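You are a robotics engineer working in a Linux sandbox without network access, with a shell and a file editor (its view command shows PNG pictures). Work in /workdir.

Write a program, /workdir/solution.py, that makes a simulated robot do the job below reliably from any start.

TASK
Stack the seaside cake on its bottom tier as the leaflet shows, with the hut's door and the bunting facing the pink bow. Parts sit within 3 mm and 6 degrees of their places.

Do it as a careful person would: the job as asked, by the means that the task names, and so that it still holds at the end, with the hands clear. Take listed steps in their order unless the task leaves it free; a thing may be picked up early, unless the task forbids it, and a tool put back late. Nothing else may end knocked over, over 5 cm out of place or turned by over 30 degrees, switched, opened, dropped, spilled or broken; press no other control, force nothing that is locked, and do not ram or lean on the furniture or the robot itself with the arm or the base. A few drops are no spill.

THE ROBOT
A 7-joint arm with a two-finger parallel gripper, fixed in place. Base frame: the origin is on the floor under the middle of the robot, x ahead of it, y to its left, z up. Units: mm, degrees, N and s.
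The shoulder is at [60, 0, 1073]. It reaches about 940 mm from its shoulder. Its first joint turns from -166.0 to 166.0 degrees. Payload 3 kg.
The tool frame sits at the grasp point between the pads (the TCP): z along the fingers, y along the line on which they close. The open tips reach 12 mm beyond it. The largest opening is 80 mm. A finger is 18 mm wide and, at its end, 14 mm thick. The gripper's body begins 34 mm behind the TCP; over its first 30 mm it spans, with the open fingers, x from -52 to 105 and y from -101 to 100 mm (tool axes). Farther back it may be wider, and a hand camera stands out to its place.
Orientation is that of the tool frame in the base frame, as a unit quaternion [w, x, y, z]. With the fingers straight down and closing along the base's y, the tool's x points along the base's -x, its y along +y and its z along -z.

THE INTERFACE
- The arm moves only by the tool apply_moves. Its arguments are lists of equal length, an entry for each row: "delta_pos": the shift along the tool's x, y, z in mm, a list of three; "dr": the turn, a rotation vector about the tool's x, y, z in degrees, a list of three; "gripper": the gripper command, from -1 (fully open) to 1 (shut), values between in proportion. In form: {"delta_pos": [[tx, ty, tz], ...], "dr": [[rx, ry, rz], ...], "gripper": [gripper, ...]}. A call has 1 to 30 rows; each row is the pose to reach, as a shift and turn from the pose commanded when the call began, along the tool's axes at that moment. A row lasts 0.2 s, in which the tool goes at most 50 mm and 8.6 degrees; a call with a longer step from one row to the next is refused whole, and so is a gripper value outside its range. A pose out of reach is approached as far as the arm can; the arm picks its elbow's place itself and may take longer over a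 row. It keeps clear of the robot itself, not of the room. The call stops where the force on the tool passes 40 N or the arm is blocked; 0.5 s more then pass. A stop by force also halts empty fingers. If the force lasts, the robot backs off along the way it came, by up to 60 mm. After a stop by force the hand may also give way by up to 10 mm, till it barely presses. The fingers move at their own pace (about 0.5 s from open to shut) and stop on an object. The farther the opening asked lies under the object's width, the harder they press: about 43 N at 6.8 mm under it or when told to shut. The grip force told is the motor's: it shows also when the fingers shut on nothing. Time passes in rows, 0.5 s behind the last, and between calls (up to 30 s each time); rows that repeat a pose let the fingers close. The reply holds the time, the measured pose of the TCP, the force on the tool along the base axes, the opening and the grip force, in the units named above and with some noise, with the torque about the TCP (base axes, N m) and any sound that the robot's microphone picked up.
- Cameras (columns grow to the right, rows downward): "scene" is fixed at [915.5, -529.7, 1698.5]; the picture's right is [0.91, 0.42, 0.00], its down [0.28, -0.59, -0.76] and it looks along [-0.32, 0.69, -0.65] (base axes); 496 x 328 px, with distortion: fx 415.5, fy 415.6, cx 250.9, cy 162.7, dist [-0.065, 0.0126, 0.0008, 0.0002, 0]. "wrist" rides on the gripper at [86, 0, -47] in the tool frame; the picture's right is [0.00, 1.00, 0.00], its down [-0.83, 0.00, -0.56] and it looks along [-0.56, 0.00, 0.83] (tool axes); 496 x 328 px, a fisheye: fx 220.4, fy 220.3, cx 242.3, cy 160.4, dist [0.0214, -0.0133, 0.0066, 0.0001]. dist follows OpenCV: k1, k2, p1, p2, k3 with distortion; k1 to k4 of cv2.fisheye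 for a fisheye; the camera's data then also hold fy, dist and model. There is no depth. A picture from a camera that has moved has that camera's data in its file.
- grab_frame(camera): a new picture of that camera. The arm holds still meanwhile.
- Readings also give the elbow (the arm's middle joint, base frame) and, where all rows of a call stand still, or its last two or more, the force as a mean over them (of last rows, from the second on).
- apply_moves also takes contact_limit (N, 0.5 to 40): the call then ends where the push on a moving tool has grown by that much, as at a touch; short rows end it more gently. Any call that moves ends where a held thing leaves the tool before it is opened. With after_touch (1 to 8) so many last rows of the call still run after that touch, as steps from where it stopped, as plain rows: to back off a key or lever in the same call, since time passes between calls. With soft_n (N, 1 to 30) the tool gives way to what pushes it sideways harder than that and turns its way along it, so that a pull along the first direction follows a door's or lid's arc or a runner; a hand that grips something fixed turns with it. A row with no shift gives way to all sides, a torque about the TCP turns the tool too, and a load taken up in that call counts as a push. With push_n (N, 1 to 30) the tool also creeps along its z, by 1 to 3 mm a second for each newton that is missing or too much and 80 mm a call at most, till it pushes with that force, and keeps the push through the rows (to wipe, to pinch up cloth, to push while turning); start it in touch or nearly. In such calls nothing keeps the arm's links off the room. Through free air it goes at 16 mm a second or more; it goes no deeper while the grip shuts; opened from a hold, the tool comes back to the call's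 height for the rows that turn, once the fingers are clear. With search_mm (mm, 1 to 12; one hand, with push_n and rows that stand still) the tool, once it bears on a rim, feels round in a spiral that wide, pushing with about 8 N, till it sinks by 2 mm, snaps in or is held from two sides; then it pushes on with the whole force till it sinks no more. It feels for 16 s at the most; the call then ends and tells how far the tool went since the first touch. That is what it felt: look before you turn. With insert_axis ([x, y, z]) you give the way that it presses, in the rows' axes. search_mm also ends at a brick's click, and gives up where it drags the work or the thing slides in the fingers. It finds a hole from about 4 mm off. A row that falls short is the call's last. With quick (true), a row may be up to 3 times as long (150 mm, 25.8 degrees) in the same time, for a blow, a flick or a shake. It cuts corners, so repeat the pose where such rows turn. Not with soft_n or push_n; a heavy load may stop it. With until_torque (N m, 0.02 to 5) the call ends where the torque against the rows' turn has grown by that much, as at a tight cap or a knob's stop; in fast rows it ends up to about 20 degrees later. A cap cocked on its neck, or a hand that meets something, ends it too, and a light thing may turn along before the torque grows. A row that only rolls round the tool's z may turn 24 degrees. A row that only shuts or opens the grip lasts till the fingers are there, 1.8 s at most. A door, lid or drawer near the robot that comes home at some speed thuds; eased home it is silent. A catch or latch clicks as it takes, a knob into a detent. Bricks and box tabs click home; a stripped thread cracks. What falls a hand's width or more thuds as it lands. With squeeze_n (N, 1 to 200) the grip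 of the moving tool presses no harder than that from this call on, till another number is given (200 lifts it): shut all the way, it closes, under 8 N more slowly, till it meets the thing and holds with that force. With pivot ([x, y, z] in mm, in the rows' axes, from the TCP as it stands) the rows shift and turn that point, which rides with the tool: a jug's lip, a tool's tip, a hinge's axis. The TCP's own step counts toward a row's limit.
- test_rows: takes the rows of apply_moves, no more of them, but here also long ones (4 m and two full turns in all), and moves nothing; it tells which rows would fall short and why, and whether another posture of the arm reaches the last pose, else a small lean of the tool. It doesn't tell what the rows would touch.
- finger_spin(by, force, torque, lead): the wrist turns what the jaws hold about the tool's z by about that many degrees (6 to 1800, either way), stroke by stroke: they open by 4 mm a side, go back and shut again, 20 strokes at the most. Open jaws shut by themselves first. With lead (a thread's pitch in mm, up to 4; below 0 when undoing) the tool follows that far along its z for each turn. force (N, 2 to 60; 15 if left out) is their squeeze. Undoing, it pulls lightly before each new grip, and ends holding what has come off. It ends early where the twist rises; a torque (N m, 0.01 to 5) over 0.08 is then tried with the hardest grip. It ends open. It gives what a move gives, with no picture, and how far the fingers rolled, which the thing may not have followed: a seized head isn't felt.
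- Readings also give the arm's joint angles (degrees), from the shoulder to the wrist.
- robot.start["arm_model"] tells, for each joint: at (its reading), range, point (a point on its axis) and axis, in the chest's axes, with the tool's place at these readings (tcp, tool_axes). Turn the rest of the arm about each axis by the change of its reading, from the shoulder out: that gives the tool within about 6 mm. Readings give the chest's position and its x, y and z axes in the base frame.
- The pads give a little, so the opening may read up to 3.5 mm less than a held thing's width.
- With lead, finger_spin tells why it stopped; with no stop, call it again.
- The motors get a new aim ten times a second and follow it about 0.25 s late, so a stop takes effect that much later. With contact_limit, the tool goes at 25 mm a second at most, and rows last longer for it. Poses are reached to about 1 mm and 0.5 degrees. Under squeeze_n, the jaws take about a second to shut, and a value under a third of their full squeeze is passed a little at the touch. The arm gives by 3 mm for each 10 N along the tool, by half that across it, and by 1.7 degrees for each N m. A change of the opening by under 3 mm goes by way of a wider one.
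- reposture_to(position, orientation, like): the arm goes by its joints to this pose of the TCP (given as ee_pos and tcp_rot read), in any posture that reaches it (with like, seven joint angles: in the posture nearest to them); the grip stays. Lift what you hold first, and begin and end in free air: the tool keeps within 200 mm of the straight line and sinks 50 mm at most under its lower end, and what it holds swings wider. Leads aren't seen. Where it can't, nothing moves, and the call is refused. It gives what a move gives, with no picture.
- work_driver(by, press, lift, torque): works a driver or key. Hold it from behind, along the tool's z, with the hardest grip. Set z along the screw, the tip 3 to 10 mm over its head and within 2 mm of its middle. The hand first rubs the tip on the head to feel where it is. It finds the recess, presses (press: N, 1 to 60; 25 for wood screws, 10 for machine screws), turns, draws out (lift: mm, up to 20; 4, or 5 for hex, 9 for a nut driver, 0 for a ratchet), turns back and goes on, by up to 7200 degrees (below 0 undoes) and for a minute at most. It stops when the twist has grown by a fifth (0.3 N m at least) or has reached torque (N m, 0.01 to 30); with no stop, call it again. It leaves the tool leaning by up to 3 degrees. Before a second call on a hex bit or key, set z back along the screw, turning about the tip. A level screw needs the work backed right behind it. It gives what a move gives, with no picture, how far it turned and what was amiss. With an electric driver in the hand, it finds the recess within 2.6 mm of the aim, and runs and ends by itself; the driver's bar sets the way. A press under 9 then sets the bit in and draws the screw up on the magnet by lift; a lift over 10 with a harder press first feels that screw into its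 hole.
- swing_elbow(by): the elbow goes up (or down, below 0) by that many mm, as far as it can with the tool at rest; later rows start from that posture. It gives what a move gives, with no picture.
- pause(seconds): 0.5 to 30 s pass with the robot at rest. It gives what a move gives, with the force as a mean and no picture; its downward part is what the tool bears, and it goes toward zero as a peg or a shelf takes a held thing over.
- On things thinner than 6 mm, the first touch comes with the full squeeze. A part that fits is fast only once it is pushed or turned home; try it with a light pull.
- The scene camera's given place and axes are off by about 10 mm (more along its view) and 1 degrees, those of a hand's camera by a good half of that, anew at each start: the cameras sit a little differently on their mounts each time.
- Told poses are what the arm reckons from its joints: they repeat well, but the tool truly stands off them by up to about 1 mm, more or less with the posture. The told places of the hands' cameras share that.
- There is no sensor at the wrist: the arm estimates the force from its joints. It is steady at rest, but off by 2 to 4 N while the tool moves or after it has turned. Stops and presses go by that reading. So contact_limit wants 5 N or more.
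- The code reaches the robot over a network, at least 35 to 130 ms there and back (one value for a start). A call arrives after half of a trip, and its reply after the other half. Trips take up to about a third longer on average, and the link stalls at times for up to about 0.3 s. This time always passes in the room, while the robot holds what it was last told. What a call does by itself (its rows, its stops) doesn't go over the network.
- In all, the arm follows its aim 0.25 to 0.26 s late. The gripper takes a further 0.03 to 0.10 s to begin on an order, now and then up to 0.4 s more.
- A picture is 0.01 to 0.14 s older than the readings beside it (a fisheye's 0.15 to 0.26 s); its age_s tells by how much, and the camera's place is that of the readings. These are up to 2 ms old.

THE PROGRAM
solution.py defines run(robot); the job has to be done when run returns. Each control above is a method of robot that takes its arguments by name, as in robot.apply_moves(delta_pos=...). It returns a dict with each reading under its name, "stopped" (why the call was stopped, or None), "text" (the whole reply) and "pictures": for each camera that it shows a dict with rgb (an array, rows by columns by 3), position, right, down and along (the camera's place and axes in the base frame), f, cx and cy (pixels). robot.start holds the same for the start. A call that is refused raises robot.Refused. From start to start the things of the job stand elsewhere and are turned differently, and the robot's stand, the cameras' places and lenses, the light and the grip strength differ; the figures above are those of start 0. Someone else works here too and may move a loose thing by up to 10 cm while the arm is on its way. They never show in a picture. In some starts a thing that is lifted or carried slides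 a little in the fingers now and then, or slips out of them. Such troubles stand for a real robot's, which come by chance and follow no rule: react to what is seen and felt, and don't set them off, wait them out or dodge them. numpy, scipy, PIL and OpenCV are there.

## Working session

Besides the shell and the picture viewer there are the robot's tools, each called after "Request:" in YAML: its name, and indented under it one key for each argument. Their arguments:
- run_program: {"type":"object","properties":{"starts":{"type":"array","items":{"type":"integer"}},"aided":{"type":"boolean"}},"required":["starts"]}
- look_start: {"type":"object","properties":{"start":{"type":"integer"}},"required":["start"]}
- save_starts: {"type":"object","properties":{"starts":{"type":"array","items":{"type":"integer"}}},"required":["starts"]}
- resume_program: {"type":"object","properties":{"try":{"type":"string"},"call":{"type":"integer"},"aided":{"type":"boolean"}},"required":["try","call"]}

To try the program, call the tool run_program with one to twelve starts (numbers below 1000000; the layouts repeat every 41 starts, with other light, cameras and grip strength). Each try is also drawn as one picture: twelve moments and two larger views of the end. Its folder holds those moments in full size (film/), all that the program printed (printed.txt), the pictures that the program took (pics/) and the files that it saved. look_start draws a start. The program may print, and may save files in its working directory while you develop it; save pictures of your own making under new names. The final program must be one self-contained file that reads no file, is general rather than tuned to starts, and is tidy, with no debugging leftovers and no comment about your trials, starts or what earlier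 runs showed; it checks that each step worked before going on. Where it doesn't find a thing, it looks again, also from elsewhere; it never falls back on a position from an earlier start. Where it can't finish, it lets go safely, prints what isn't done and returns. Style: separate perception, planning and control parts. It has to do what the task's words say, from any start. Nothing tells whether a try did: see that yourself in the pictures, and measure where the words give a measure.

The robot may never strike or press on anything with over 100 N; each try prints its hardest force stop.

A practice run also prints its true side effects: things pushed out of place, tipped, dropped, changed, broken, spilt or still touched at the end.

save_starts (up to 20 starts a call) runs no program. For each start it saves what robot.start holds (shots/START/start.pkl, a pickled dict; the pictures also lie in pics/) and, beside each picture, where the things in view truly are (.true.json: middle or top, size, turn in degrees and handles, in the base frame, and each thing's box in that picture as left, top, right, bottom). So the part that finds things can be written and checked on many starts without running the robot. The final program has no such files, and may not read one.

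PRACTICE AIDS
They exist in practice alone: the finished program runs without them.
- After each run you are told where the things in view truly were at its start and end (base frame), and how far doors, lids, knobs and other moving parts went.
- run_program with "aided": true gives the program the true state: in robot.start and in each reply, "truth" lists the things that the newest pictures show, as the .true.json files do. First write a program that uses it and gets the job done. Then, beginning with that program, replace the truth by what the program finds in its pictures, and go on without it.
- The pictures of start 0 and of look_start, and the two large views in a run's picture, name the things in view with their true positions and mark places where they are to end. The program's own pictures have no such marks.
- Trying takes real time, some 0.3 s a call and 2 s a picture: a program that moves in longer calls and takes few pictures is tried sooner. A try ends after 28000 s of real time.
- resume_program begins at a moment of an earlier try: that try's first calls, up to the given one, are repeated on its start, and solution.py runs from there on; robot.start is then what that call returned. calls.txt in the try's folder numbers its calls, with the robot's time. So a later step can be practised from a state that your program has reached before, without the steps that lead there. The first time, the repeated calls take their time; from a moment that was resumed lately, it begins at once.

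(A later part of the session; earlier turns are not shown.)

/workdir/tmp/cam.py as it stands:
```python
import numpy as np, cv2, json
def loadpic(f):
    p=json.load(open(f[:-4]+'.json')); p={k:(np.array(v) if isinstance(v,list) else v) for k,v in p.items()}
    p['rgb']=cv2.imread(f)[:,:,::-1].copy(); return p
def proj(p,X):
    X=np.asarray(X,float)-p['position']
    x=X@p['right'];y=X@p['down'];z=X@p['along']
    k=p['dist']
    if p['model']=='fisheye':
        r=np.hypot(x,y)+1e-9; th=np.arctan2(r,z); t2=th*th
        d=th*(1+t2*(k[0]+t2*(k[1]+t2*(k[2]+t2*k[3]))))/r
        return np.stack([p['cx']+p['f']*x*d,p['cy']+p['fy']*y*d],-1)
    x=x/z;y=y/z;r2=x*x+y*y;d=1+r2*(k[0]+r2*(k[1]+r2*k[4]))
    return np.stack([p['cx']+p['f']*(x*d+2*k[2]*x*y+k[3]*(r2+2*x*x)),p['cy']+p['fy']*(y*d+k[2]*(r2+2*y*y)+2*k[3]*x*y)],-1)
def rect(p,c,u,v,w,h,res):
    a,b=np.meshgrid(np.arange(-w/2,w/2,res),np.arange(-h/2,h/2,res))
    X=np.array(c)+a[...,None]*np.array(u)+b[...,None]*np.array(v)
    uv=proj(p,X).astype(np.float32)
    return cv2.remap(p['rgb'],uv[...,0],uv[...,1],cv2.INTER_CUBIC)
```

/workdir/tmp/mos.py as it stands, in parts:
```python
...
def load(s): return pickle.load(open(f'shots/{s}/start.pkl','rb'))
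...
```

View /workdir/tmp/s2.png

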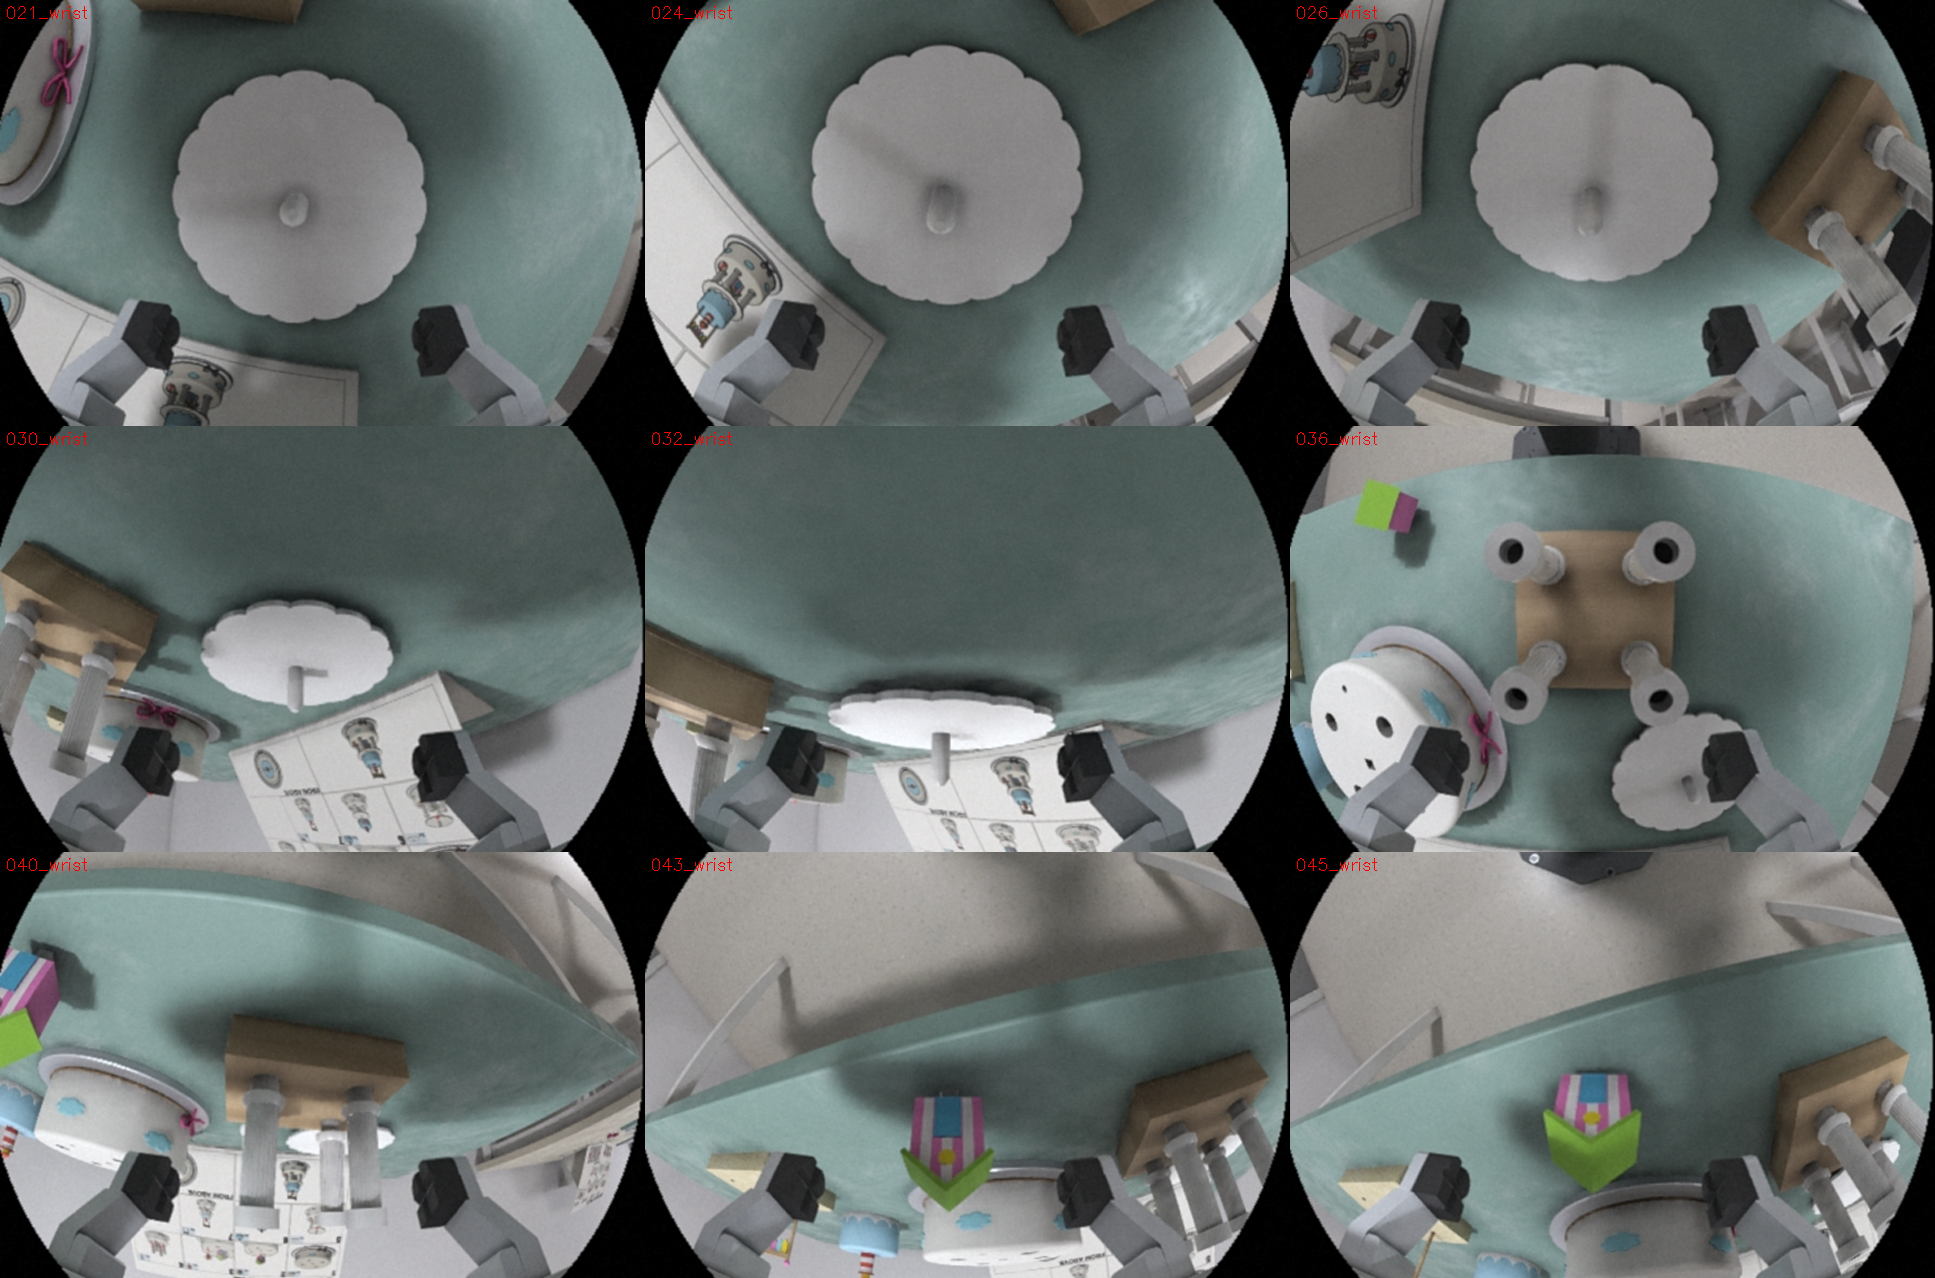

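```bash
cd /workdir; cat > tmp/z.py <<'E'
import cv2,numpy as np
def crop(f,x0,y0,x1,y1,s,g=1):
    im=cv2.imread(f)[::-1,::-1]; H,W=im.shape[:2]
    im=im[H-y1:H-y0,W-x1:W-x0]
    return cv2.resize((255*(im/255.)**g).astype(np.uint8),None,fx=s,fy=s,interpolation=cv2.INTER_CUBIC)
a=crop('runs/005_start24/pics/032_wrist.png',130,180,330,290,6,0.6)
b=crop('runs/005_start24/pics/040_wrist.png',150,160,350,300,6,0.8)
cv2.imwrite('tmp/s.png',np.vstack([a,b]))
E
python3 tmp/z.py
```

```text
(no output)
```

View /workdir/tmp/s.png

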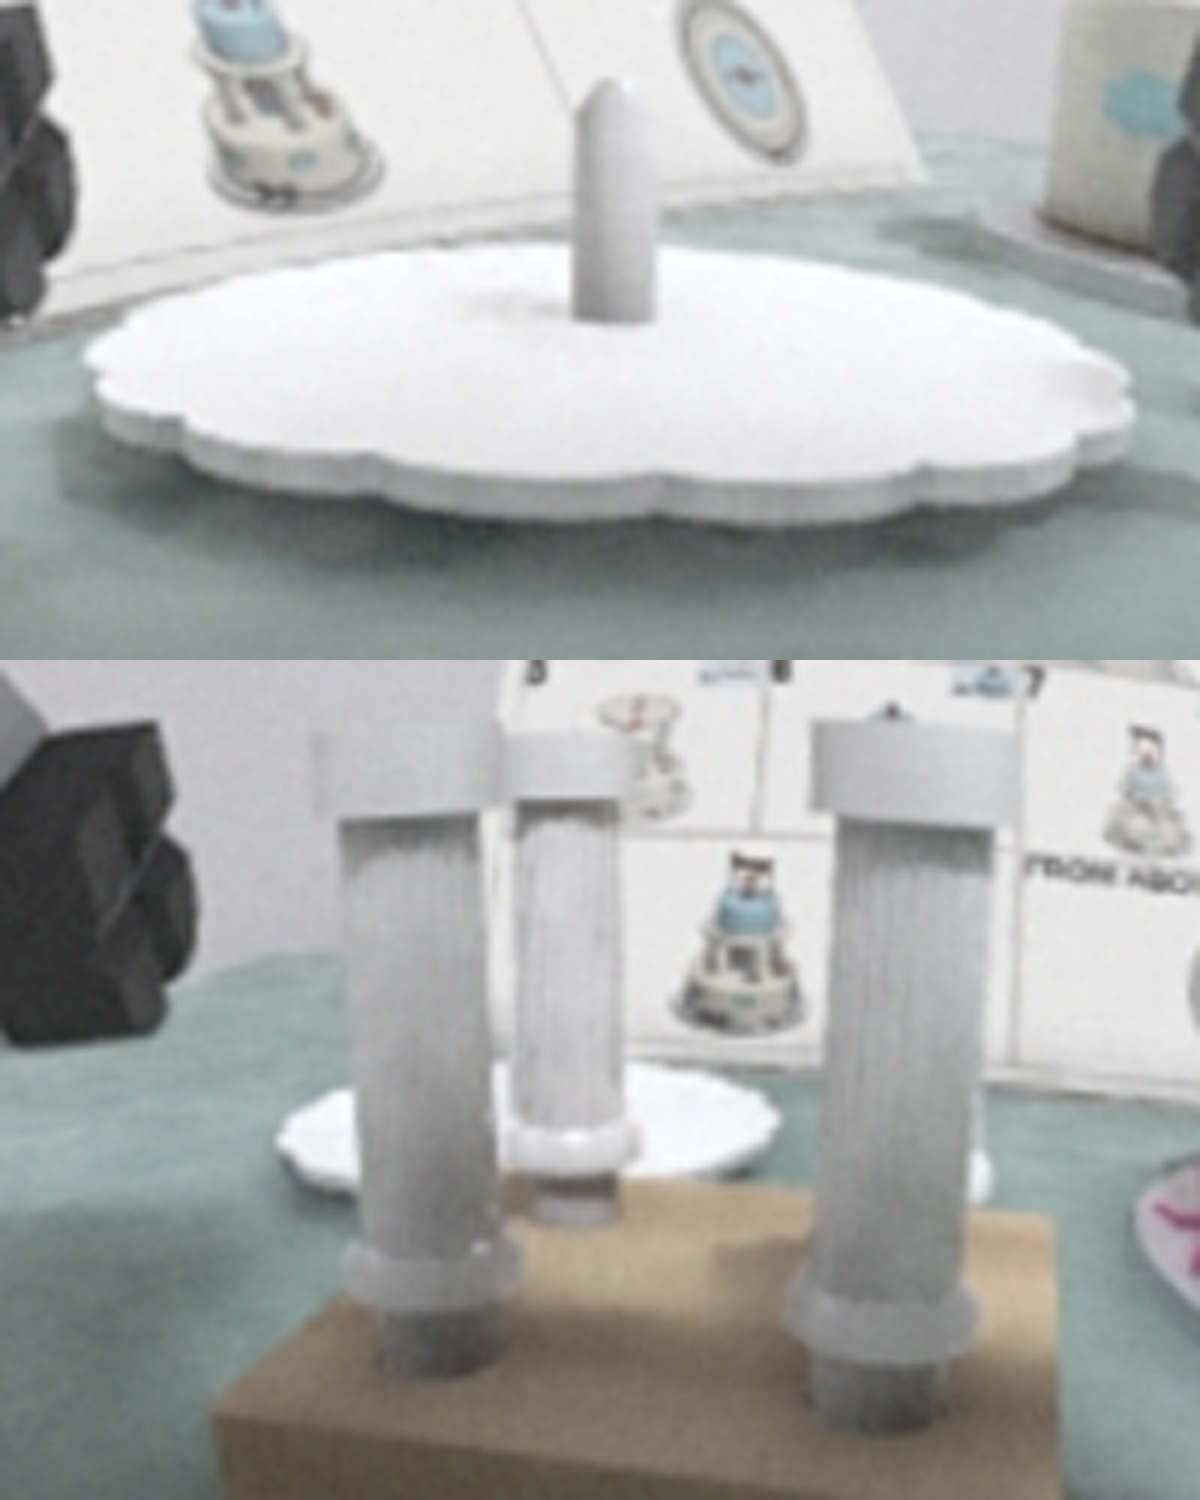

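```bash
cd /workdir; cat > tmp/cal0.py <<'E'
import sys; sys.path.insert(0,'tmp')
from cam import *
import pickle
from scipy.spatial.transform import Rotation as Rot
from scipy.optimize import least_squares
log=pickle.load(open('runs/005_start24/log.pkl','rb'))
print(log[0][1]['text'])
a=np.radians(-129);u=np.array([np.cos(a),np.sin(a),0]);v=np.array([-np.sin(a),np.cos(a),0])
ims=[];obs=[]
for tag,r in log[:7]:
    p=r['pictures']['wrist']
    im=rect(p,[506,368,820],u,-v,220,220,0.5); ims.append(im)
    g=im.astype(float).mean(2); bg=cv2.medianBlur(g.astype(np.uint8),91).astype(float)
    m=(g<0.62*bg).astype(np.uint8); n,l,st,c=cv2.connectedComponentsWithStats(m)
    o=[]
    for i in range(1,n):
        q=(c[i]*0.5-110)*[1,-1]
        if np.hypot(*q)<80 and st[i,4]>30: o.append((q.round(1),round(np.sqrt(st[i,4]/np.pi),1))); obs.append((p,proj(p,np.array([506,368,820])+q[0]*u+q[1]*v),q))
    print(o)
ims.append(ims[0]*0)
cv2.imwrite('tmp/s.png',np.vstack([np.hstack(ims[:4]),np.hstack(ims[4:])])[:,:,::-1])
def res(x):
    H=np.array([[x[10],x[10]],[-x[10],x[10]],[-x[10],-x[10]],[x[10],-x[10]],[0,0],[x[11],0]]); out=[]
    for p,uv,q in obs:
        h=H[np.argmin(np.linalg.norm(H-q,axis=1))]
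        Rc=np.stack([p['right'],p['down'],p['along']],1); R2=Rc@Rot.from_rotvec(x[3:6],degrees=True).as_matrix()
        pp=dict(p,position=p['position']+Rc@x[:3],right=R2[:,0],down=R2[:,1],along=R2[:,2])
        out+=list(proj(pp,x[6:9]+Rot.from_euler('z',x[9],degrees=True).apply([*h,0]))-uv)
    return np.array(out)
s=least_squares(res,[0,0,0,0,0,0,506,368,820,-129,36,70]); print(s.x.round(2),s.fun.std()); print(s.fun.round(1))
print(np.sqrt(np.diag(np.linalg.inv(s.jac.T@s.jac))).round(2))
E
python3 tmp/cal0.py
```

```text
taken
[(array([-37.7,  49.6]), np.float64(19.5)), (array([45.7, 49.6]), np.float64(19.7)), (array([4.2, 7.8]), np.float64(12.6)), (array([-37.5, -34. ]), np.float64(19.7)), (array([ 45.8, -33.7]), np.float64(19.8))]
[(array([-35.1,  48.9]), np.float64(18.6)), (array([45.6, 49. ]), np.float64(18.7)), (array([5.5, 8.8]), np.float64(11.8)), (array([78.3,  8.6]), np.float64(6.4)), (array([-34.7, -31.6]), np.float64(18.2)), (array([ 45.7, -31.5]), np.float64(18.7))]
[(array([49.7, 39.7]), np.float64(19.2)), (array([-32.6,  39.3]), np.float64(19.3)), (array([ 8.5, -1.4]), np.float64(12.8)), (array([-32.2, -42.8]), np.float64(19.2)), (array([ 49.7, -42.4]), np.float64(19.3))]
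[(array([-34.4,  37.1]), np.float64(19.2)), (array([48.1, 37.4]), np.float64(19.2)), (array([ 6.7, -3.9]), np.float64(12.5)), (array([ 47.9, -45. ]), np.float64(19.4)), (array([-34.5, -45.3]), np.float64(19.4))]
[(array([-45.8,  50.7]), np.float64(19.2)), (array([36.4, 50.5]), np.float64(19.3)), (array([-4.7,  9.4]), np.float64(12.4)), (array([69.7,  9.3]), np.float64(6.7)), (array([-46.1, -31.7]), np.float64(19.1)), (array([ 36.2, -31.7]), np.float64(19.3))]
[(array([-48.1,  46.2]), np.float64(19.1)), (array([33.5, 46.6]), np.float64(19.4)), (array([-7.3,  5.1]), np.float64(12.5)), (array([67. ,  5.5]), np.float64(6.7)), (array([ 33.9, -35.8]), np.float64(19.2)), (array([-48.6, -36.3]), np.float64(19.3))]
[(array([-34.6,  49. ]), np.float64(18.1)), (array([45.7, 49. ]), np.float64(18.4)), (array([5.8, 8.8]), np.float64(11.6)), (array([78.4,  9. ]), np.float64(6.2)), (array([-34.2, -31.5]), np.float64(18.3)), (array([ 45.9, -31.2]), np.float64(18.7))]
[ 5.9600e+00  9.3000e-01  1.3050e+01 -3.4000e-01  6.1000e-01 -7.0000e-01
  5.0706e+02  3.6701e+02  8.2060e+02 -1.2804e+02  3.8000e+01  6.8750e+01] 0.6209744325318164
[-0.8 -1.1 -1.2 -0.6 -1.2 -0.7 -1.7 -1.1 -1.4 -0.7  0.  -0.1 -0.2 -0.
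  0.4  0.  -0.2 -0.2  0.6  0.1  0.5 -0.2  0.4  0.7  0.1  0.7  0.2  0.7
  0.7  1.1  0.   0.8  0.6 -0.8  0.4 -0.9  0.3 -0.9 -0.  -0.8  0.6 -0.8
  0.6  1.3  0.4  0.9  0.6  0.8  0.3  0.7  1.   0.4  0.7  0.4 -1.   0.1
  0.4  0.3 -0.2  0.   0.1  0.3 -0.2 -0.  -0.1 -0.4  0.  -0.3 -0.1  0.1
 -0.1  0.1 -0.1  0.4 -0.4 -0.1 -0.2  0.2]
[0.83 0.83 3.39 0.26 0.29 1.13 0.15 0.16 0.73 1.14 0.8  1.41]
```

View /workdir/tmp/s.png

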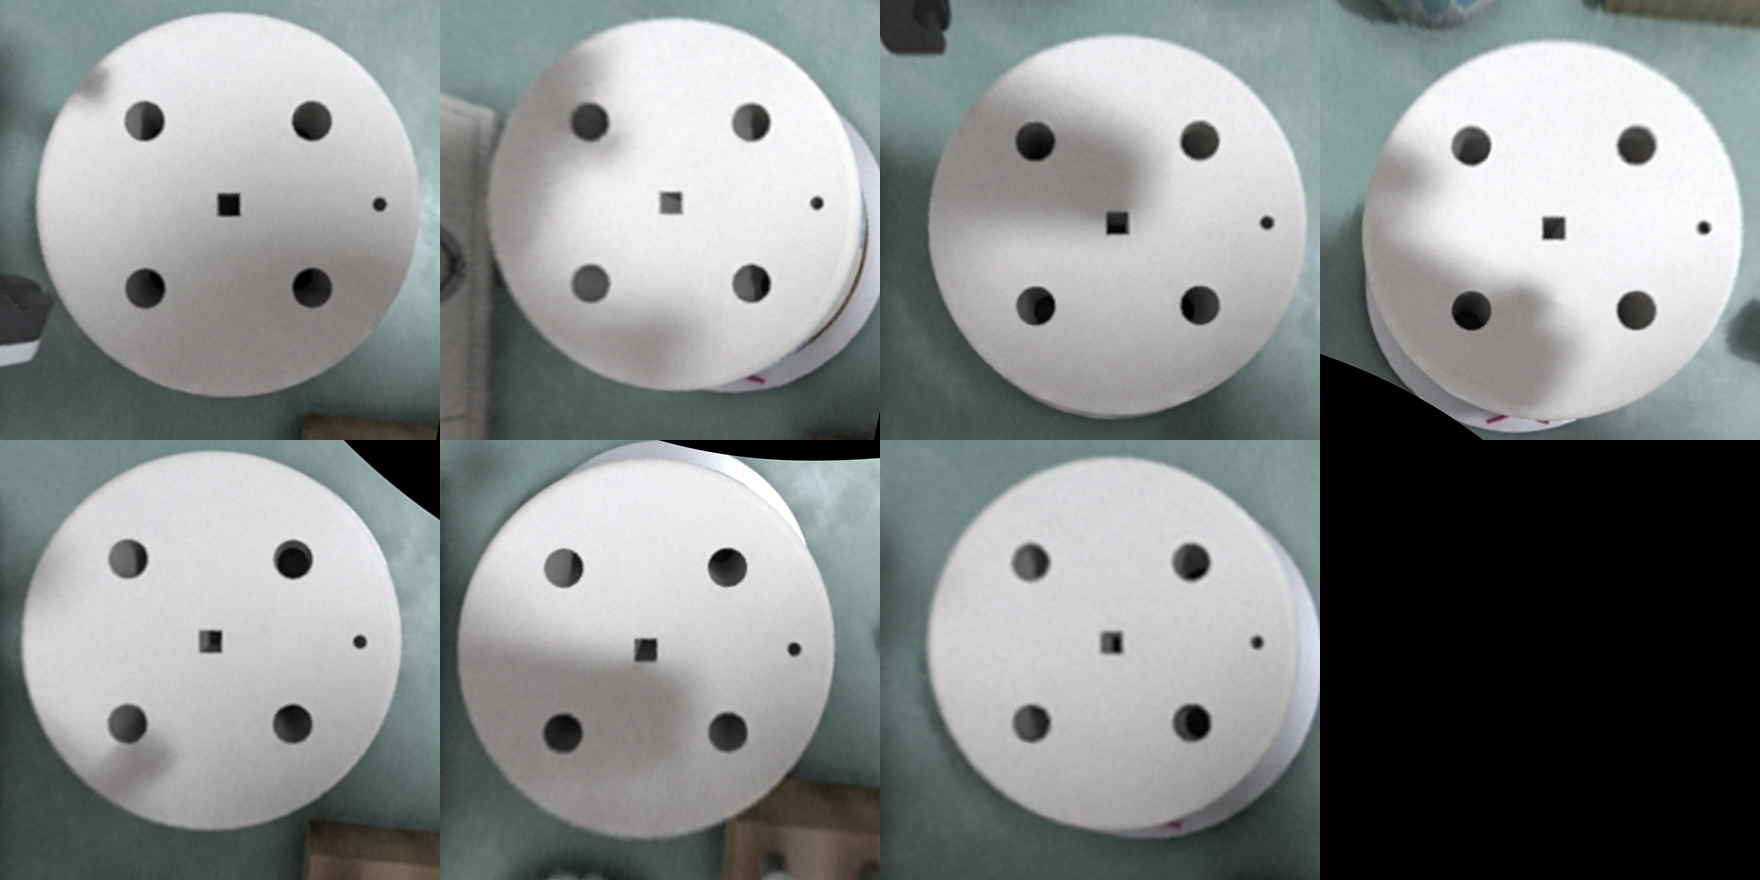

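```bash
cd /workdir; mkdir -p src; cat > src/a_geom.py <<'E'
import itertools
from dataclasses import dataclass, field

import cv2
import numpy as np
from scipy.spatial import ConvexHull
from scipy.spatial.transform import Rotation

# ----------------------------------------------------------------------------
# Geometry (poses are 4 x 4 matrices; mm and degrees)
# ----------------------------------------------------------------------------

X, Y, Z = np.eye(3)


def shift(x=0.0, y=0.0, z=0.0):
    pose = np.eye(4)
    pose[:3, 3] = x, y, z
    return pose


def turn(axis, degrees=1.0):
    pose = np.eye(4)
    pose[:3, :3] = Rotation.from_rotvec(np.asarray(axis, float) * degrees, degrees=True).as_matrix()
    return pose


def nudge(six):
    """The pose made of a shift (first three) and a rotation vector (last three)."""
    return shift(*six[:3]) @ turn(six[3:])


def difference(a, b):
    """The nudge that takes pose a to pose b, in the axes of a."""
    step = inverse(a) @ b
    return np.r_[step[:3, 3], Rotation.from_matrix(step[:3, :3]).as_rotvec(degrees=True)]


def inverse(pose):
    return np.linalg.inv(pose)


def carry(pose, points):
    """Points moved by a pose, or by each of a stack of poses."""
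    return points @ np.swapaxes(pose[..., :3, :3], -1, -2) + pose[..., None, :3, 3]


def unit(vectors):
    return vectors / (np.linalg.norm(vectors, axis=-1, keepdims=True) + 1e-12)


def heading(vector):
    return np.degrees(np.arctan2(vector[1], vector[0]))


def angle_between(a, b):
    return np.degrees(np.arccos(np.clip(np.sum(unit(a) * unit(b), axis=-1), -1, 1)))


def wrap(degrees, period=360.0):
    return (degrees + period / 2) % period - period / 2


def tool_pose(position, azimuth, lean=0.0):
    """Fingers pointing down, leant towards the azimuth; the camera rides on the opposite side."""
    return shift(*position) @ turn(Z, azimuth) @ turn(Y, 180 - lean)

E
cat > tmp/kin.py <<'E'

class Kinematics:
    """The arm's joints as the robot describes them; works on stacks of postures."""

    def __init__(self, start):
        model = start["arm_model"]
        chest = shift(*start["chest position"])
        chest[:3, :3] = np.array(start["chest axes"]).T
        self.zero = np.array(model["at"])
        self.low, self.high = np.array(model["range"]).T
        self.points = carry(chest, np.array(model["point"]))
        self.axes = unit(np.array(model["axis"]) @ chest[:3, :3].T)
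        tool = shift(*model["tcp"])
        tool[:3, :3] = Rotation.from_matrix(np.array(model["tool_axes"]).T).as_matrix()
        self.tool = chest @ tool
        self.shoulder = self.points[0]

    def forward(self, joints):
        """Tool poses, and a point on each joint's axis and that axis."""
        count = len(joints)
        rot, pos = np.tile(np.eye(3), (count, 1, 1)), np.zeros((count, 3))
        points, axes = np.empty((count, 7, 3)), np.empty((count, 7, 3))
        angles = np.radians(joints - self.zero)[:, :, None, None]
        for i, (point, axis) in enumerate(zip(self.points, self.axes)):
            points[:, i], axes[:, i] = rot @ point + pos, rot @ axis
            cross = np.cross(np.eye(3), axis)
            rot = rot @ (np.eye(3) + np.sin(angles[:, i]) * cross + (1 - np.cos(angles[:, i])) * cross @ cross)
            pos = points[:, i] - rot @ point
        links = np.tile(np.eye(4), (count, 1, 1))
        links[:, :3, :3], links[:, :3, 3] = rot, pos
        return links @ self.tool, points, axes
E
cat > tmp/ex2.py <<'E'
import pickle
def P(r):
    q=r['tcp_rot']; T=shift(*r['ee_pos']); T[:3,:3]=Rotation.from_quat([*q[1:],q[0]]).as_matrix(); return T
class A:
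    def __init__(s,robot): s.r=robot; s.last=robot.start; s.g=-1; s.log=[]
    @property
    def T(s): return P(s.last)
    def go(s,T,g=None,step=40,hold=0,quiet=False,**kw):
        if g is not None: s.g=g
        for _ in range(3):
            d=difference(s.T,T); n=int(max(np.linalg.norm(d[:3])/step,np.linalg.norm(d[3:])/8))+1
            f=([(i+1)/n for i in range(n)]+[1]*hold)[:30]
            s.last=s.r.apply_moves(delta_pos=[list(d[:3]*k) for k in f],dr=[list(d[3:]*k) for k in f],gripper=[s.g]*len(f),**kw)
            if s.last['stopped']: print('STOP',s.last['stopped']); break
            if f[-1]==1: break
        if not quiet: print('t',s.last['t'],'go',T[:3,3].round(1),'err',(s.T[:3,3]-T[:3,3]).round(1),difference(T,s.T)[3:].round(1),'F',s.last['contact_force'],'w',s.last['gripper_width'],np.round(s.last['joint angles']))
    def fine(s,T,**kw):
        s.go(T,quiet=True,**kw); s.go(T,quiet=True); s.go(T)
    def snap(s,tag,cam='wrist'):
        r=s.r.grab_frame(camera=cam); s.log.append((tag,dict(r,**{'reading':s.last}))); pickle.dump(s.log,open('log.pkl','wb')); return r
    def look(s,target,az,dist,tilt,tag):
        T=tool_pose(target,az,tilt)@shift(*-(np.array([86,0,-47.])+np.array([-.56,0,.83])*dist))
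        s.go(T,hold=2); return s.snap(tag)
    def at(s,p,az,tilt,tag):
        s.go(tool_pose(p,az,tilt),hold=2); return s.snap(tag)
E
cat src/a_geom.py tmp/kin.py tmp/ex2.py > solution.py; cat >> solution.py <<'E'
def run(robot):
    a=A(robot); K=Kinematics(robot.start)
    T=[506,368,820]
    a.go(tool_pose([450,380,1050],30))
    print(robot.test_rows(delta_pos=[[0,0,100],[-600,0,100]],dr=[[0,0,0],[0,0,0]],gripper=[-1,-1]))
    print(robot.test_rows(delta_pos=[[0,0,100]],dr=[[0,0,0]],gripper=[-1]))
    print(robot.test_rows(delta_pos=[[0,0,0],[0,0,0]],dr=[[0,0,100],[0,0,170]],gripper=[-1,-1]))
    for az,d,t in ((30,160,-30),(30,200,0),(-40,170,-15),(-70,160,0),(100,170,-15),(130,160,0),(30,260,-15)):
        r=a.look(T,az,d,t,'tier')
    print({k:v for k,v in r.items() if k not in('pictures','truth')})
    print({k:v for k,v in a.last.items() if k not in('pictures','truth')}, a.last['pictures'].keys())
    G=tool_pose([506,368,900],30)
    for i in range(4): a.go(G)
    for dx in (0.2,0.4,0.6,0.4,0.0,-1,1): a.go(shift(dx,0,0)@G)
    for i in range(3):
        a.last=robot.apply_moves(delta_pos=[[0,0,5*k] for k in (1,2,3)],dr=[[0,0,0]]*3,gripper=[-1]*3,contact_limit=5); print(a.last['t'],a.last['ee_pos'],a.last['contact_force'])
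    a.go(tool_pose([450,300,1000],30))
    q=np.array(a.last['joint angles']); q[0]-=15; q[2]+=0; q[6]-=60
    G=K.forward(q[None])[0][0]; qq=Rotation.from_matrix(G[:3,:3]).as_quat()
    a.last=robot.reposture_to(position=list(G[:3,3]),orientation=[qq[3],*qq[:3]],like=list(q)); print(q,G[:3,3],a.last['text'])
    a.go(tool_pose([346,224,900],27))
    a.at([346,224,830],27,0,'hut')
    a.at([360,230,840],27,-25,'hut')
    a.at([346,224,840],-63,0,'hut')
    a.at([346,224,840],117,0,'hut')
    a.at([346,180,800],90,0,'hut')
    a.go(tool_pose([346,224,900],117))
    a.at([346,224,850],170,0,'hut')
    a.go(tool_pose([500,100,950],90))
    a.at([620,76,900],45,0,'arch')
    a.at([625,81,830],45,15,'arch')
    a.go(tool_pose([620,76,900],45))
    a.at([658,114,885],45,0,'arch')
    a.at([658,114,885],-45,0,'arch')
    a.at([680,136,890],-100,0,'arch')
    a.go(tool_pose([720,200,920],0))
    a.at([732,259,885],0,0,'top')
    a.at([732,259,885],94,0,'top')
    a.look([732,259,820],94,140,-25,'top')
    a.at([732,259,885],-86,0,'top')
    a.go(tool_pose([790,120,900],0))
    a.go(tool_pose([788,79,900],90))
    a.at([788,79,810],90,0,'ball')
    a.at([788,50,785],90,20,'ball')
    a.go(tool_pose([788,79,900],90))
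    a.at([790,170,830],100,10,'top')
    a.go(tool_pose([700,130,1000],45))
E
```

```text
(no output)
```

Request:
run_program:
  starts: [24]

```text
start 24: the program ran to its end; ended at 105 s after 79 calls; force stops 0; side effects: none; picture: runs/006_start24/film.png
truly, at the start (base frame, mm): bottom tier middle [506.0, 368.0, 780.0], turned -129.0 degrees; cake pillar middle [238.0, 417.0, 801.0], turned -45.0 degrees; cake pillar middle [283.0, 372.0, 801.0], turned -45.0 degrees; cake pillar middle [283.0, 462.0, 801.0], turned -45.0 degrees; cake pillar middle [328.0, 417.0, 801.0], turned -45.0 degrees; separator plate middle [335.0, 594.0, 763.0], turned 56.0 degrees; top tier middle [732.0, 259.0, 796.0], turned 4.0 degrees; beach hut middle [346.0, 224.0, 775.0], turned -63.0 degrees; beach ball middle [788.0, 79.0, 762.0], turned -177.0 degrees; bunting arch middle [658.0, 114.0, 799.0], turned -45.0 degrees; leaflet middle [582.0, 655.0, 873.0], turned -41.0 degrees
truly, at the end (base frame, mm): bottom tier middle [506.0, 368.0, 780.0], turned -129.0 degrees; cake pillar middle [238.0, 417.0, 801.0], turned -45.0 degrees; cake pillar middle [283.0, 372.0, 801.0], turned -45.0 degrees; cake pillar middle [283.0, 462.0, 801.0], turned -45.0 degrees; cake pillar middle [328.0, 417.0, 801.0], turned -45.0 degrees; separator plate middle [335.0, 594.0, 763.0], turned 56.0 degrees; top tier middle [732.0, 259.0, 796.0], turned 4.0 degrees; beach hut middle [428.0, 183.0, 760.0], turned -156.0 degrees; beach ball middle [788.0, 79.0, 762.0], turned -177.0 degrees; bunting arch middle [658.0, 114.0, 799.0], turned -45.0 degrees
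 5.0] w 80.1 [  40.   -2.   -2.  163.   -0.   19. -132.]
t 61.5 go [500. 100. 950.] err [-0.5 -0.5 -1.1] [-0.3 -0.2  0.2] F [0.2, -1.6, 2.4] w 80.1 [ 22.  -6. -10. 145.  -1.  41. -76.]
t 63.7 go [620.  76. 900.] err [ 0.4 -0.2 -0.8] [-0.3  0.   0.1] F [0.5, -1.5, -0.7] w 80.1 [ 20.  17. -12. 124.   6.  40. -41.]
t 65.2 go [625.  81. 830.] err [ 0.2 -0.2  0.5] [ 0.2 -0.1 -0.2] F [0.1, -1.2, -0.6] w 80.1 [  9.  24.   0. 129.  31.  16. -65.]
t 66.2 go [620.  76. 900.] err [ 0.  -0.3  0.1] [-0.  -0.3  0.3] F [0.9, -0.3, -0.6] w 80.1 [ 22.  17. -15. 124.   7.  39. -42.]
t 67.7 go [658. 114. 885.] err [-0.2  0.  -0.8] [-0.2  0.3 -0.1] F [-0.6, -1.0, 0.4] w 80.1 [ 23.  25. -13. 114.   8.  42. -40.]
t 71.1 go [658. 114. 885.] err [0.  0.7 0.8] [ 0.1 -0.1  0. ] F [-3.2, 2.3, -5.6] w 80.1 [ 38.  28. -28. 114.  18.  43.  44.]
t 73.6 go [680. 136. 890.] err [-0.2 -0.2  0.1] [-0.2  0.  -0.1] F [-4.2, 3.4, -8.2] w 80.1 [ 47.  34. -38. 107.  27.  48.  95.]
t 77.0 go [720. 200. 920.] err [0.1 0.1 0.3] [ 0.1  0.  -0.1] F [-2.1, 0.0, -3.0] w 80.1 [ 31.  35. -17.  92.  12.  54.  10.]
t 78.5 go [732. 259. 885.] err [ 0.   0.4 -1. ] [ 0.1  0.1 -0.1] F [-1.8, 1.7, -3.1] w 80.1 [ 34.  44. -17.  84.  14.  55.  14.]
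t 82.0 go [732. 259. 885.] err [ 0.  -0.2  0.3] [-0.1 -0.2  0. ] F [1.3, -3.0, 3.3] w 80.1 [ 20.  42.   1.  84.  -1.  54. -72.]
t 83.9 go [729.5 295.  879.5] err [ 0.1 -0.3  0.3] [0.2 0.2 0.3] F [0.3, -0.9, 1.6] w 80.1 [ 34.  54.  -8.  65. -17.  73. -58.]
t 89.6 go [732. 259. 885.] err [ 0.  -0.2 -0.7] [ 0.1  0.1 -0.1] F [-4.0, 3.2, -7.5] w 80.1 [ 44.  47. -30.  83.  26.  57.  93.]
t 92.5 go [790. 120. 900.] err [-0.3 -0.4  0.7] [-0.   0.  -0.1] F [-0.9, 0.3, -2.5] w 80.1 [ 20.  46. -16.  76.  13.  59.   3.]
t 95.5 go [788.  79. 900.] err [-0.5  0.2 -0.7] [0.  0.  0.2] F [1.7, -1.2, 2.5] w 80.1 [  7.  43.  -1.  80.   1.  57. -84.]
t 97.1 go [788.  79. 810.] err [-0.1  0.4  0.3] [0.2 0.  0.3] F [1.2, -1.5, 2.5] w 80.1 [  7.  52.  -0.  79.   0.  49. -84.]
t 98.8 go [788.  50. 785.] err [ 0.3  0.3 -0.6] [-0.1  0.2 -0.2] F [0.9, -2.0, 2.4] w 80.1 [  -7.   55.   10.   78.   15.   49. -102.]
t 100.2 go [788.  79. 900.] err [ 0.9 -0.8  0.7] [-0.  -0.2  0.1] F [1.9, -3.4, 1.9] w 80.1 [  6.  44.   0.  79.   0.  57. -84.]
t 101.8 go [790. 170. 830.] err [-0.6  0.  -0.4] [-0.2 -0.  -0. ] F [1.9, -1.1, 4.2] w 80.1 [  6.  54.   8.  73.   5.  54. -92.]
t 104.6 go [ 700.  130. 1000.] err [ 0.  -0.3  0.2] [-0.1 -0.  -0. ] F [1.0, -0.1, 0.0] w 80.1 [ 16.  22.  -5. 100.   2.  59. -35.]
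```

```bash
cd /workdir; head -54 runs/006_start24/printed.txt | cut -c1-420 | grep -v "^t [0-9]\.[0-9] go" | sed 's/ w 80.[01]//' | head -48; python3 - <<'E'
import pickle,cv2,numpy as np
log=pickle.load(open('runs/006_start24/log.pkl','rb'))
ims=[]
for i,(t,r) in enumerate(log):
    if i<7: continue
    im=r['pictures']['wrist']['rgb'][::-1,::-1,::-1][:,70:430].copy(); cv2.putText(im,str(i),(5,18),0,0.6,(0,0,255),2); ims.append(im)
ims+= [ims[0]*0]*(20-len(ims))
cv2.imwrite('tmp/s.png',np.vstack([np.hstack(ims[i:i+5]) for i in range(0,20,5)]))
E
```

```text
{'stopped': None, 'text': 'would fall short: row 2 (row 2: the arm is stretched; short by 337.0 mm and 0.0 degrees; no clear posture reaches the last pose from here)', 'would fall short': 'row 2 (row 2: the arm is stretched; short by 337.0 mm and 0.0 degrees; no clear posture reaches the last pose from here)', 'pictures': {}}
{'stopped': None, 'text': 'every row is in reach', 'every row is in reach': '', 'pictures': {}}
{'stopped': None, 'text': 'would fall short: row 2 (row 2: joint 2, 7 at its end (1 is at the shoulder); short by 1.0 mm and 18.0 degrees; another posture of the arm reaches the last pose)', 'would fall short': 'row 2 (row 2: joint 2, 7 at its end (1 is at the shoulder); short by 1.0 mm and 18.0 degrees; another posture of the arm reaches the last pose)', 'pictures': {}}
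t 10.4 go [504.8 371.4 905.8] err [0.6 0.6 0.3] [-0.2 -0.1  0.3] F [-1.9, 2.5, -4.6] [ 64.  20. -25. 120.  12.  42. 102.]
t 15.9 go [503.3 383.2 913.3] err [-0.  -0.2  0.2] [-0.3 -0.3 -0.1] F [2.8, -2.8, 4.8] [ 46.  22.  -3. 112. -14.  55. -48.]
t 18.0 go [508.3 365.2 905.8] err [-0.3  0.5  0. ] [-0.   0.3 -0. ] F [3.2, -4.2, 6.3] [ 34.  18.   5. 121.  -3.  41. -89.]
t 21.6 go [494.  361.1 998.5] err [ 0.  -0.8  0.2] [ 0.1 -0.1 -0.1] F [0.1, -1.5, 1.1] [ 43.  15.  -4. 107.   3.  73.   7.]
{'stopped': None, 'text': 'taken', 'taken': ''}
{'stopped': None, 'text': "t: 21.6\nee_pos: [494.0, 360.3, 998.7]\ntcp_rot: [-0.125, -0.258, 0.958, -0.034]\ncontact_force: [0.1, -1.5, 1.1]\nmean force: [0.23, -1.66, 0.97]\nft_torque: [0.05, -0.11, -0.04]\ngripper_width: 80.1\ngripper_force: 0.0\njoint angles: [42.7, 15.3, -4.0, 107.0, 3.3, 72.6, 7.2]\nelbow: [183.2, 105.9, 1355.9]\njoints allow a turn about the tool's z of: [110.0, -220.0]\nchest position: [-0.0, 
t 22.9 go [506. 368. 900.] err [0.6 0.1 0.2] [-0.1 -0.1  0.3] F [1.9, -0.5, 1.5] [ 46.  19.  -6. 121.   3.  40.   8.]
t 23.7 go [506. 368. 900.] err [-1.  -0.1 -0.2] [-0.1  0.3 -0.3] F [1.3, -0.1, 1.5] [ 46.  19.  -6. 121.   3.  41.   7.]
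t 24.5 go [506. 368. 900.] err [-0.1  0.3 -0.5] [-0.1 -0.3 -0.1] F [1.1, -0.9, 1.3] [ 46.  19.  -6. 121.   3.  40.   7.]
t 25.3 go [506. 368. 900.] err [-0.1  0.3 -0.5] [ 0.1 -0.2  0.3] F [1.2, -0.8, 1.2] [ 46.  19.  -6. 121.   3.  40.   8.]
t 26.1 go [506.2 368.  900. ] err [ 0.3 -0.5  0.5] [-0.1  0.3 -0.3] F [0.6, -1.2, 1.1] [ 46.  19.  -6. 121.   3.  41.   7.]
t 26.9 go [506.4 368.  900. ] err [-0.4  0.  -0.1] [ 0.  -0.1  0.3] F [0.7, -0.9, 1.8] [ 46.  19.  -6. 121.   3.  40.   8.]
t 27.7 go [506.6 368.  900. ] err [ 0.6 -0.5  0.5] [-0.1  0.3 -0.3] F [1.9, -0.9, 1.6] [ 46.  19.  -6. 121.   3.  41.   7.]
t 28.4 go [506.4 368.  900. ] err [ 0.1  0.4 -0.9] [-0.1 -0.3 -0.2] F [1.9, -0.8, 1.7] [ 46.  19.  -6. 121.   3.  40.   7.]
t 29.2 go [506. 368. 900.] err [-0.5  0.   0.5] [ 0.5 -0.2  0.3] F [1.3, -0.6, 1.2] [ 46.  19.  -7. 121.   2.  40.   8.]
t 30.0 go [505. 368. 900.] err [0.3 0.6 0.3] [-0.3  0.1 -0.1] F [1.5, 0.5, 1.3] [ 46.  19.  -6. 121.   4.  40.   7.]
t 31.0 go [507. 368. 900.] err [ 0.1 -0.1 -0.2] [-0.3  0.2 -0.1] F [1.2, 0.3, 1.3] [ 45.  19.  -6. 121.   4.  41.   7.]
32.1 [507.3, 367.7, 884.9] [-0.1, -1.0, 0.2]
33.3 [507.5, 367.7, 869.3] [0.2, 0.1, 1.1]
34.5 [507.6, 367.6, 854.5] [-0.9, -0.4, 0.0]
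t 36.1 go [ 450.  300. 1000.] err [-1.4 -0.2  0.5] [ 0.1 -0.3 -0.3] F [-0.1, -1.1, -0.8] [ 44.  -5.  -6. 135.  -1.  49.   8.]
[ 29.1  -4.6  -6.3 135.2  -0.9  49.1 -51.8] [ 512.99021632  189.63799826 1000.59006565] t: 38.3
ee_pos: [513.4, 189.8, 1000.5]
tcp_rot: [0.0, -0.611, 0.792, 0.0]
contact_force: [0.5, -1.2, 1.4]
ft_torque: [0.19, 0.0, -0.15]
gripper_width: 80.1
gripper_force: 0.0
joint angles: [29.1, -4.4, -6.4, 134.9, -0.6, 49.5, -52.1]
elbow: [115.0, 20.1, 1393.9]
chest position: [-0.0, 0.0, 1073.1]
chest axes: [[1.0, 0.0, -0.0001], [0.0, 1.0, 0.0], [0.0001, 0.0, 1.0]]
t 40.3 go [346. 224. 900.] err [-0.3 -0.4 -1.3] [ 0.1 -0.4  0.3] F [0.1, -0.3, -0.4] [ 31. -12.   8. 163.   3.  29.   9.]
t 41.7 go [346. 224. 830.] err [-0.2  0.6  0.6] [ 0.1  0.2 -0.4] F [-0.2, -1.1, -0.2] [ 30.   2.   8. 162.  -1.  16.  12.]
t 43.5 go [360. 230. 840.] err [ 0.7 -1.   0.2] [-0.  -0.   0.5] F [-0.3, 1.0, -1.8] [ 28.  10.   8. 143.   3.  52.   7.]
t 47.0 go [346. 224. 840.] err [-0.1  0.4 -0.2] [ 0.2  0.1 -0.3] F [-2.2, 2.8, -6.1] [ 32.   0.   6. 163.   0.  18. 100.]
t 52.7 go [346. 224. 840.] err [ 0.   0.1 -0.2] [0.2 0.1 0.2] F [1.0, -2.1, 4.0] [ 30.   0.   8. 163.  -1.  17. -78.]
t 54.6 go [346. 180. 800.] err [0.5 0.1 0.1] [-0.2 -0.1 -0. ] F [-0.2, -1.2, 2.9] [ 28.   7.   4. 166.  -1.   8. -57.]
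t 56.1 go [346. 224. 900.] err [-1.2 -0.5  0.2] [ 0.3  0.2 -0.2] F [1.3, -1.1, 3.9] [ 35. -13.   4. 163.   1.  29. -80.]
t 58.6 go [346. 224. 850.] err [0.6 0.4 0. ] [ 0.   0.1 -0. ] F [2.5, -3.1, 5.0] [  40.   -2.   -2.  163.   -0.   19. -132.]
t 61.5 go [500. 100. 950.] err [-0.5 -0.5 -1.1] [-0.3 -0.2  0.2] F [0.2, -1.6, 2.4] [ 22.  -6. -10. 145.  -1.  41. -76.]
t 63.7 go [620.  76. 900.] err [ 0.4 -0.2 -0.8] [-0.3  0.   0.1] F [0.5, -1.5, -0.7] [ 20.  17. -12. 124.   6.  40. -41.]
t 65.2 go [625.  81. 830.] err [ 0.2 -0.2  0.5] [ 0.2 -0.1 -0.2] F [0.1, -1.2, -0.6] [  9.  24.   0. 129.  31.  16. -65.]
t 66.2 go [620.  76. 900.] err [ 0.  -0.3  0.1] [-0.  -0.3  0.3] F [0.9, -0.3, -0.6] [ 22.  17. -15. 124.   7.  39. -42.]
t 67.7 go [658. 114. 885.] err [-0.2  0.  -0.8] [-0.2  0.3 -0.1] F [-0.6, -1.0, 0.4] [ 23.  25. -13. 114.   8.  42. -40.]
```

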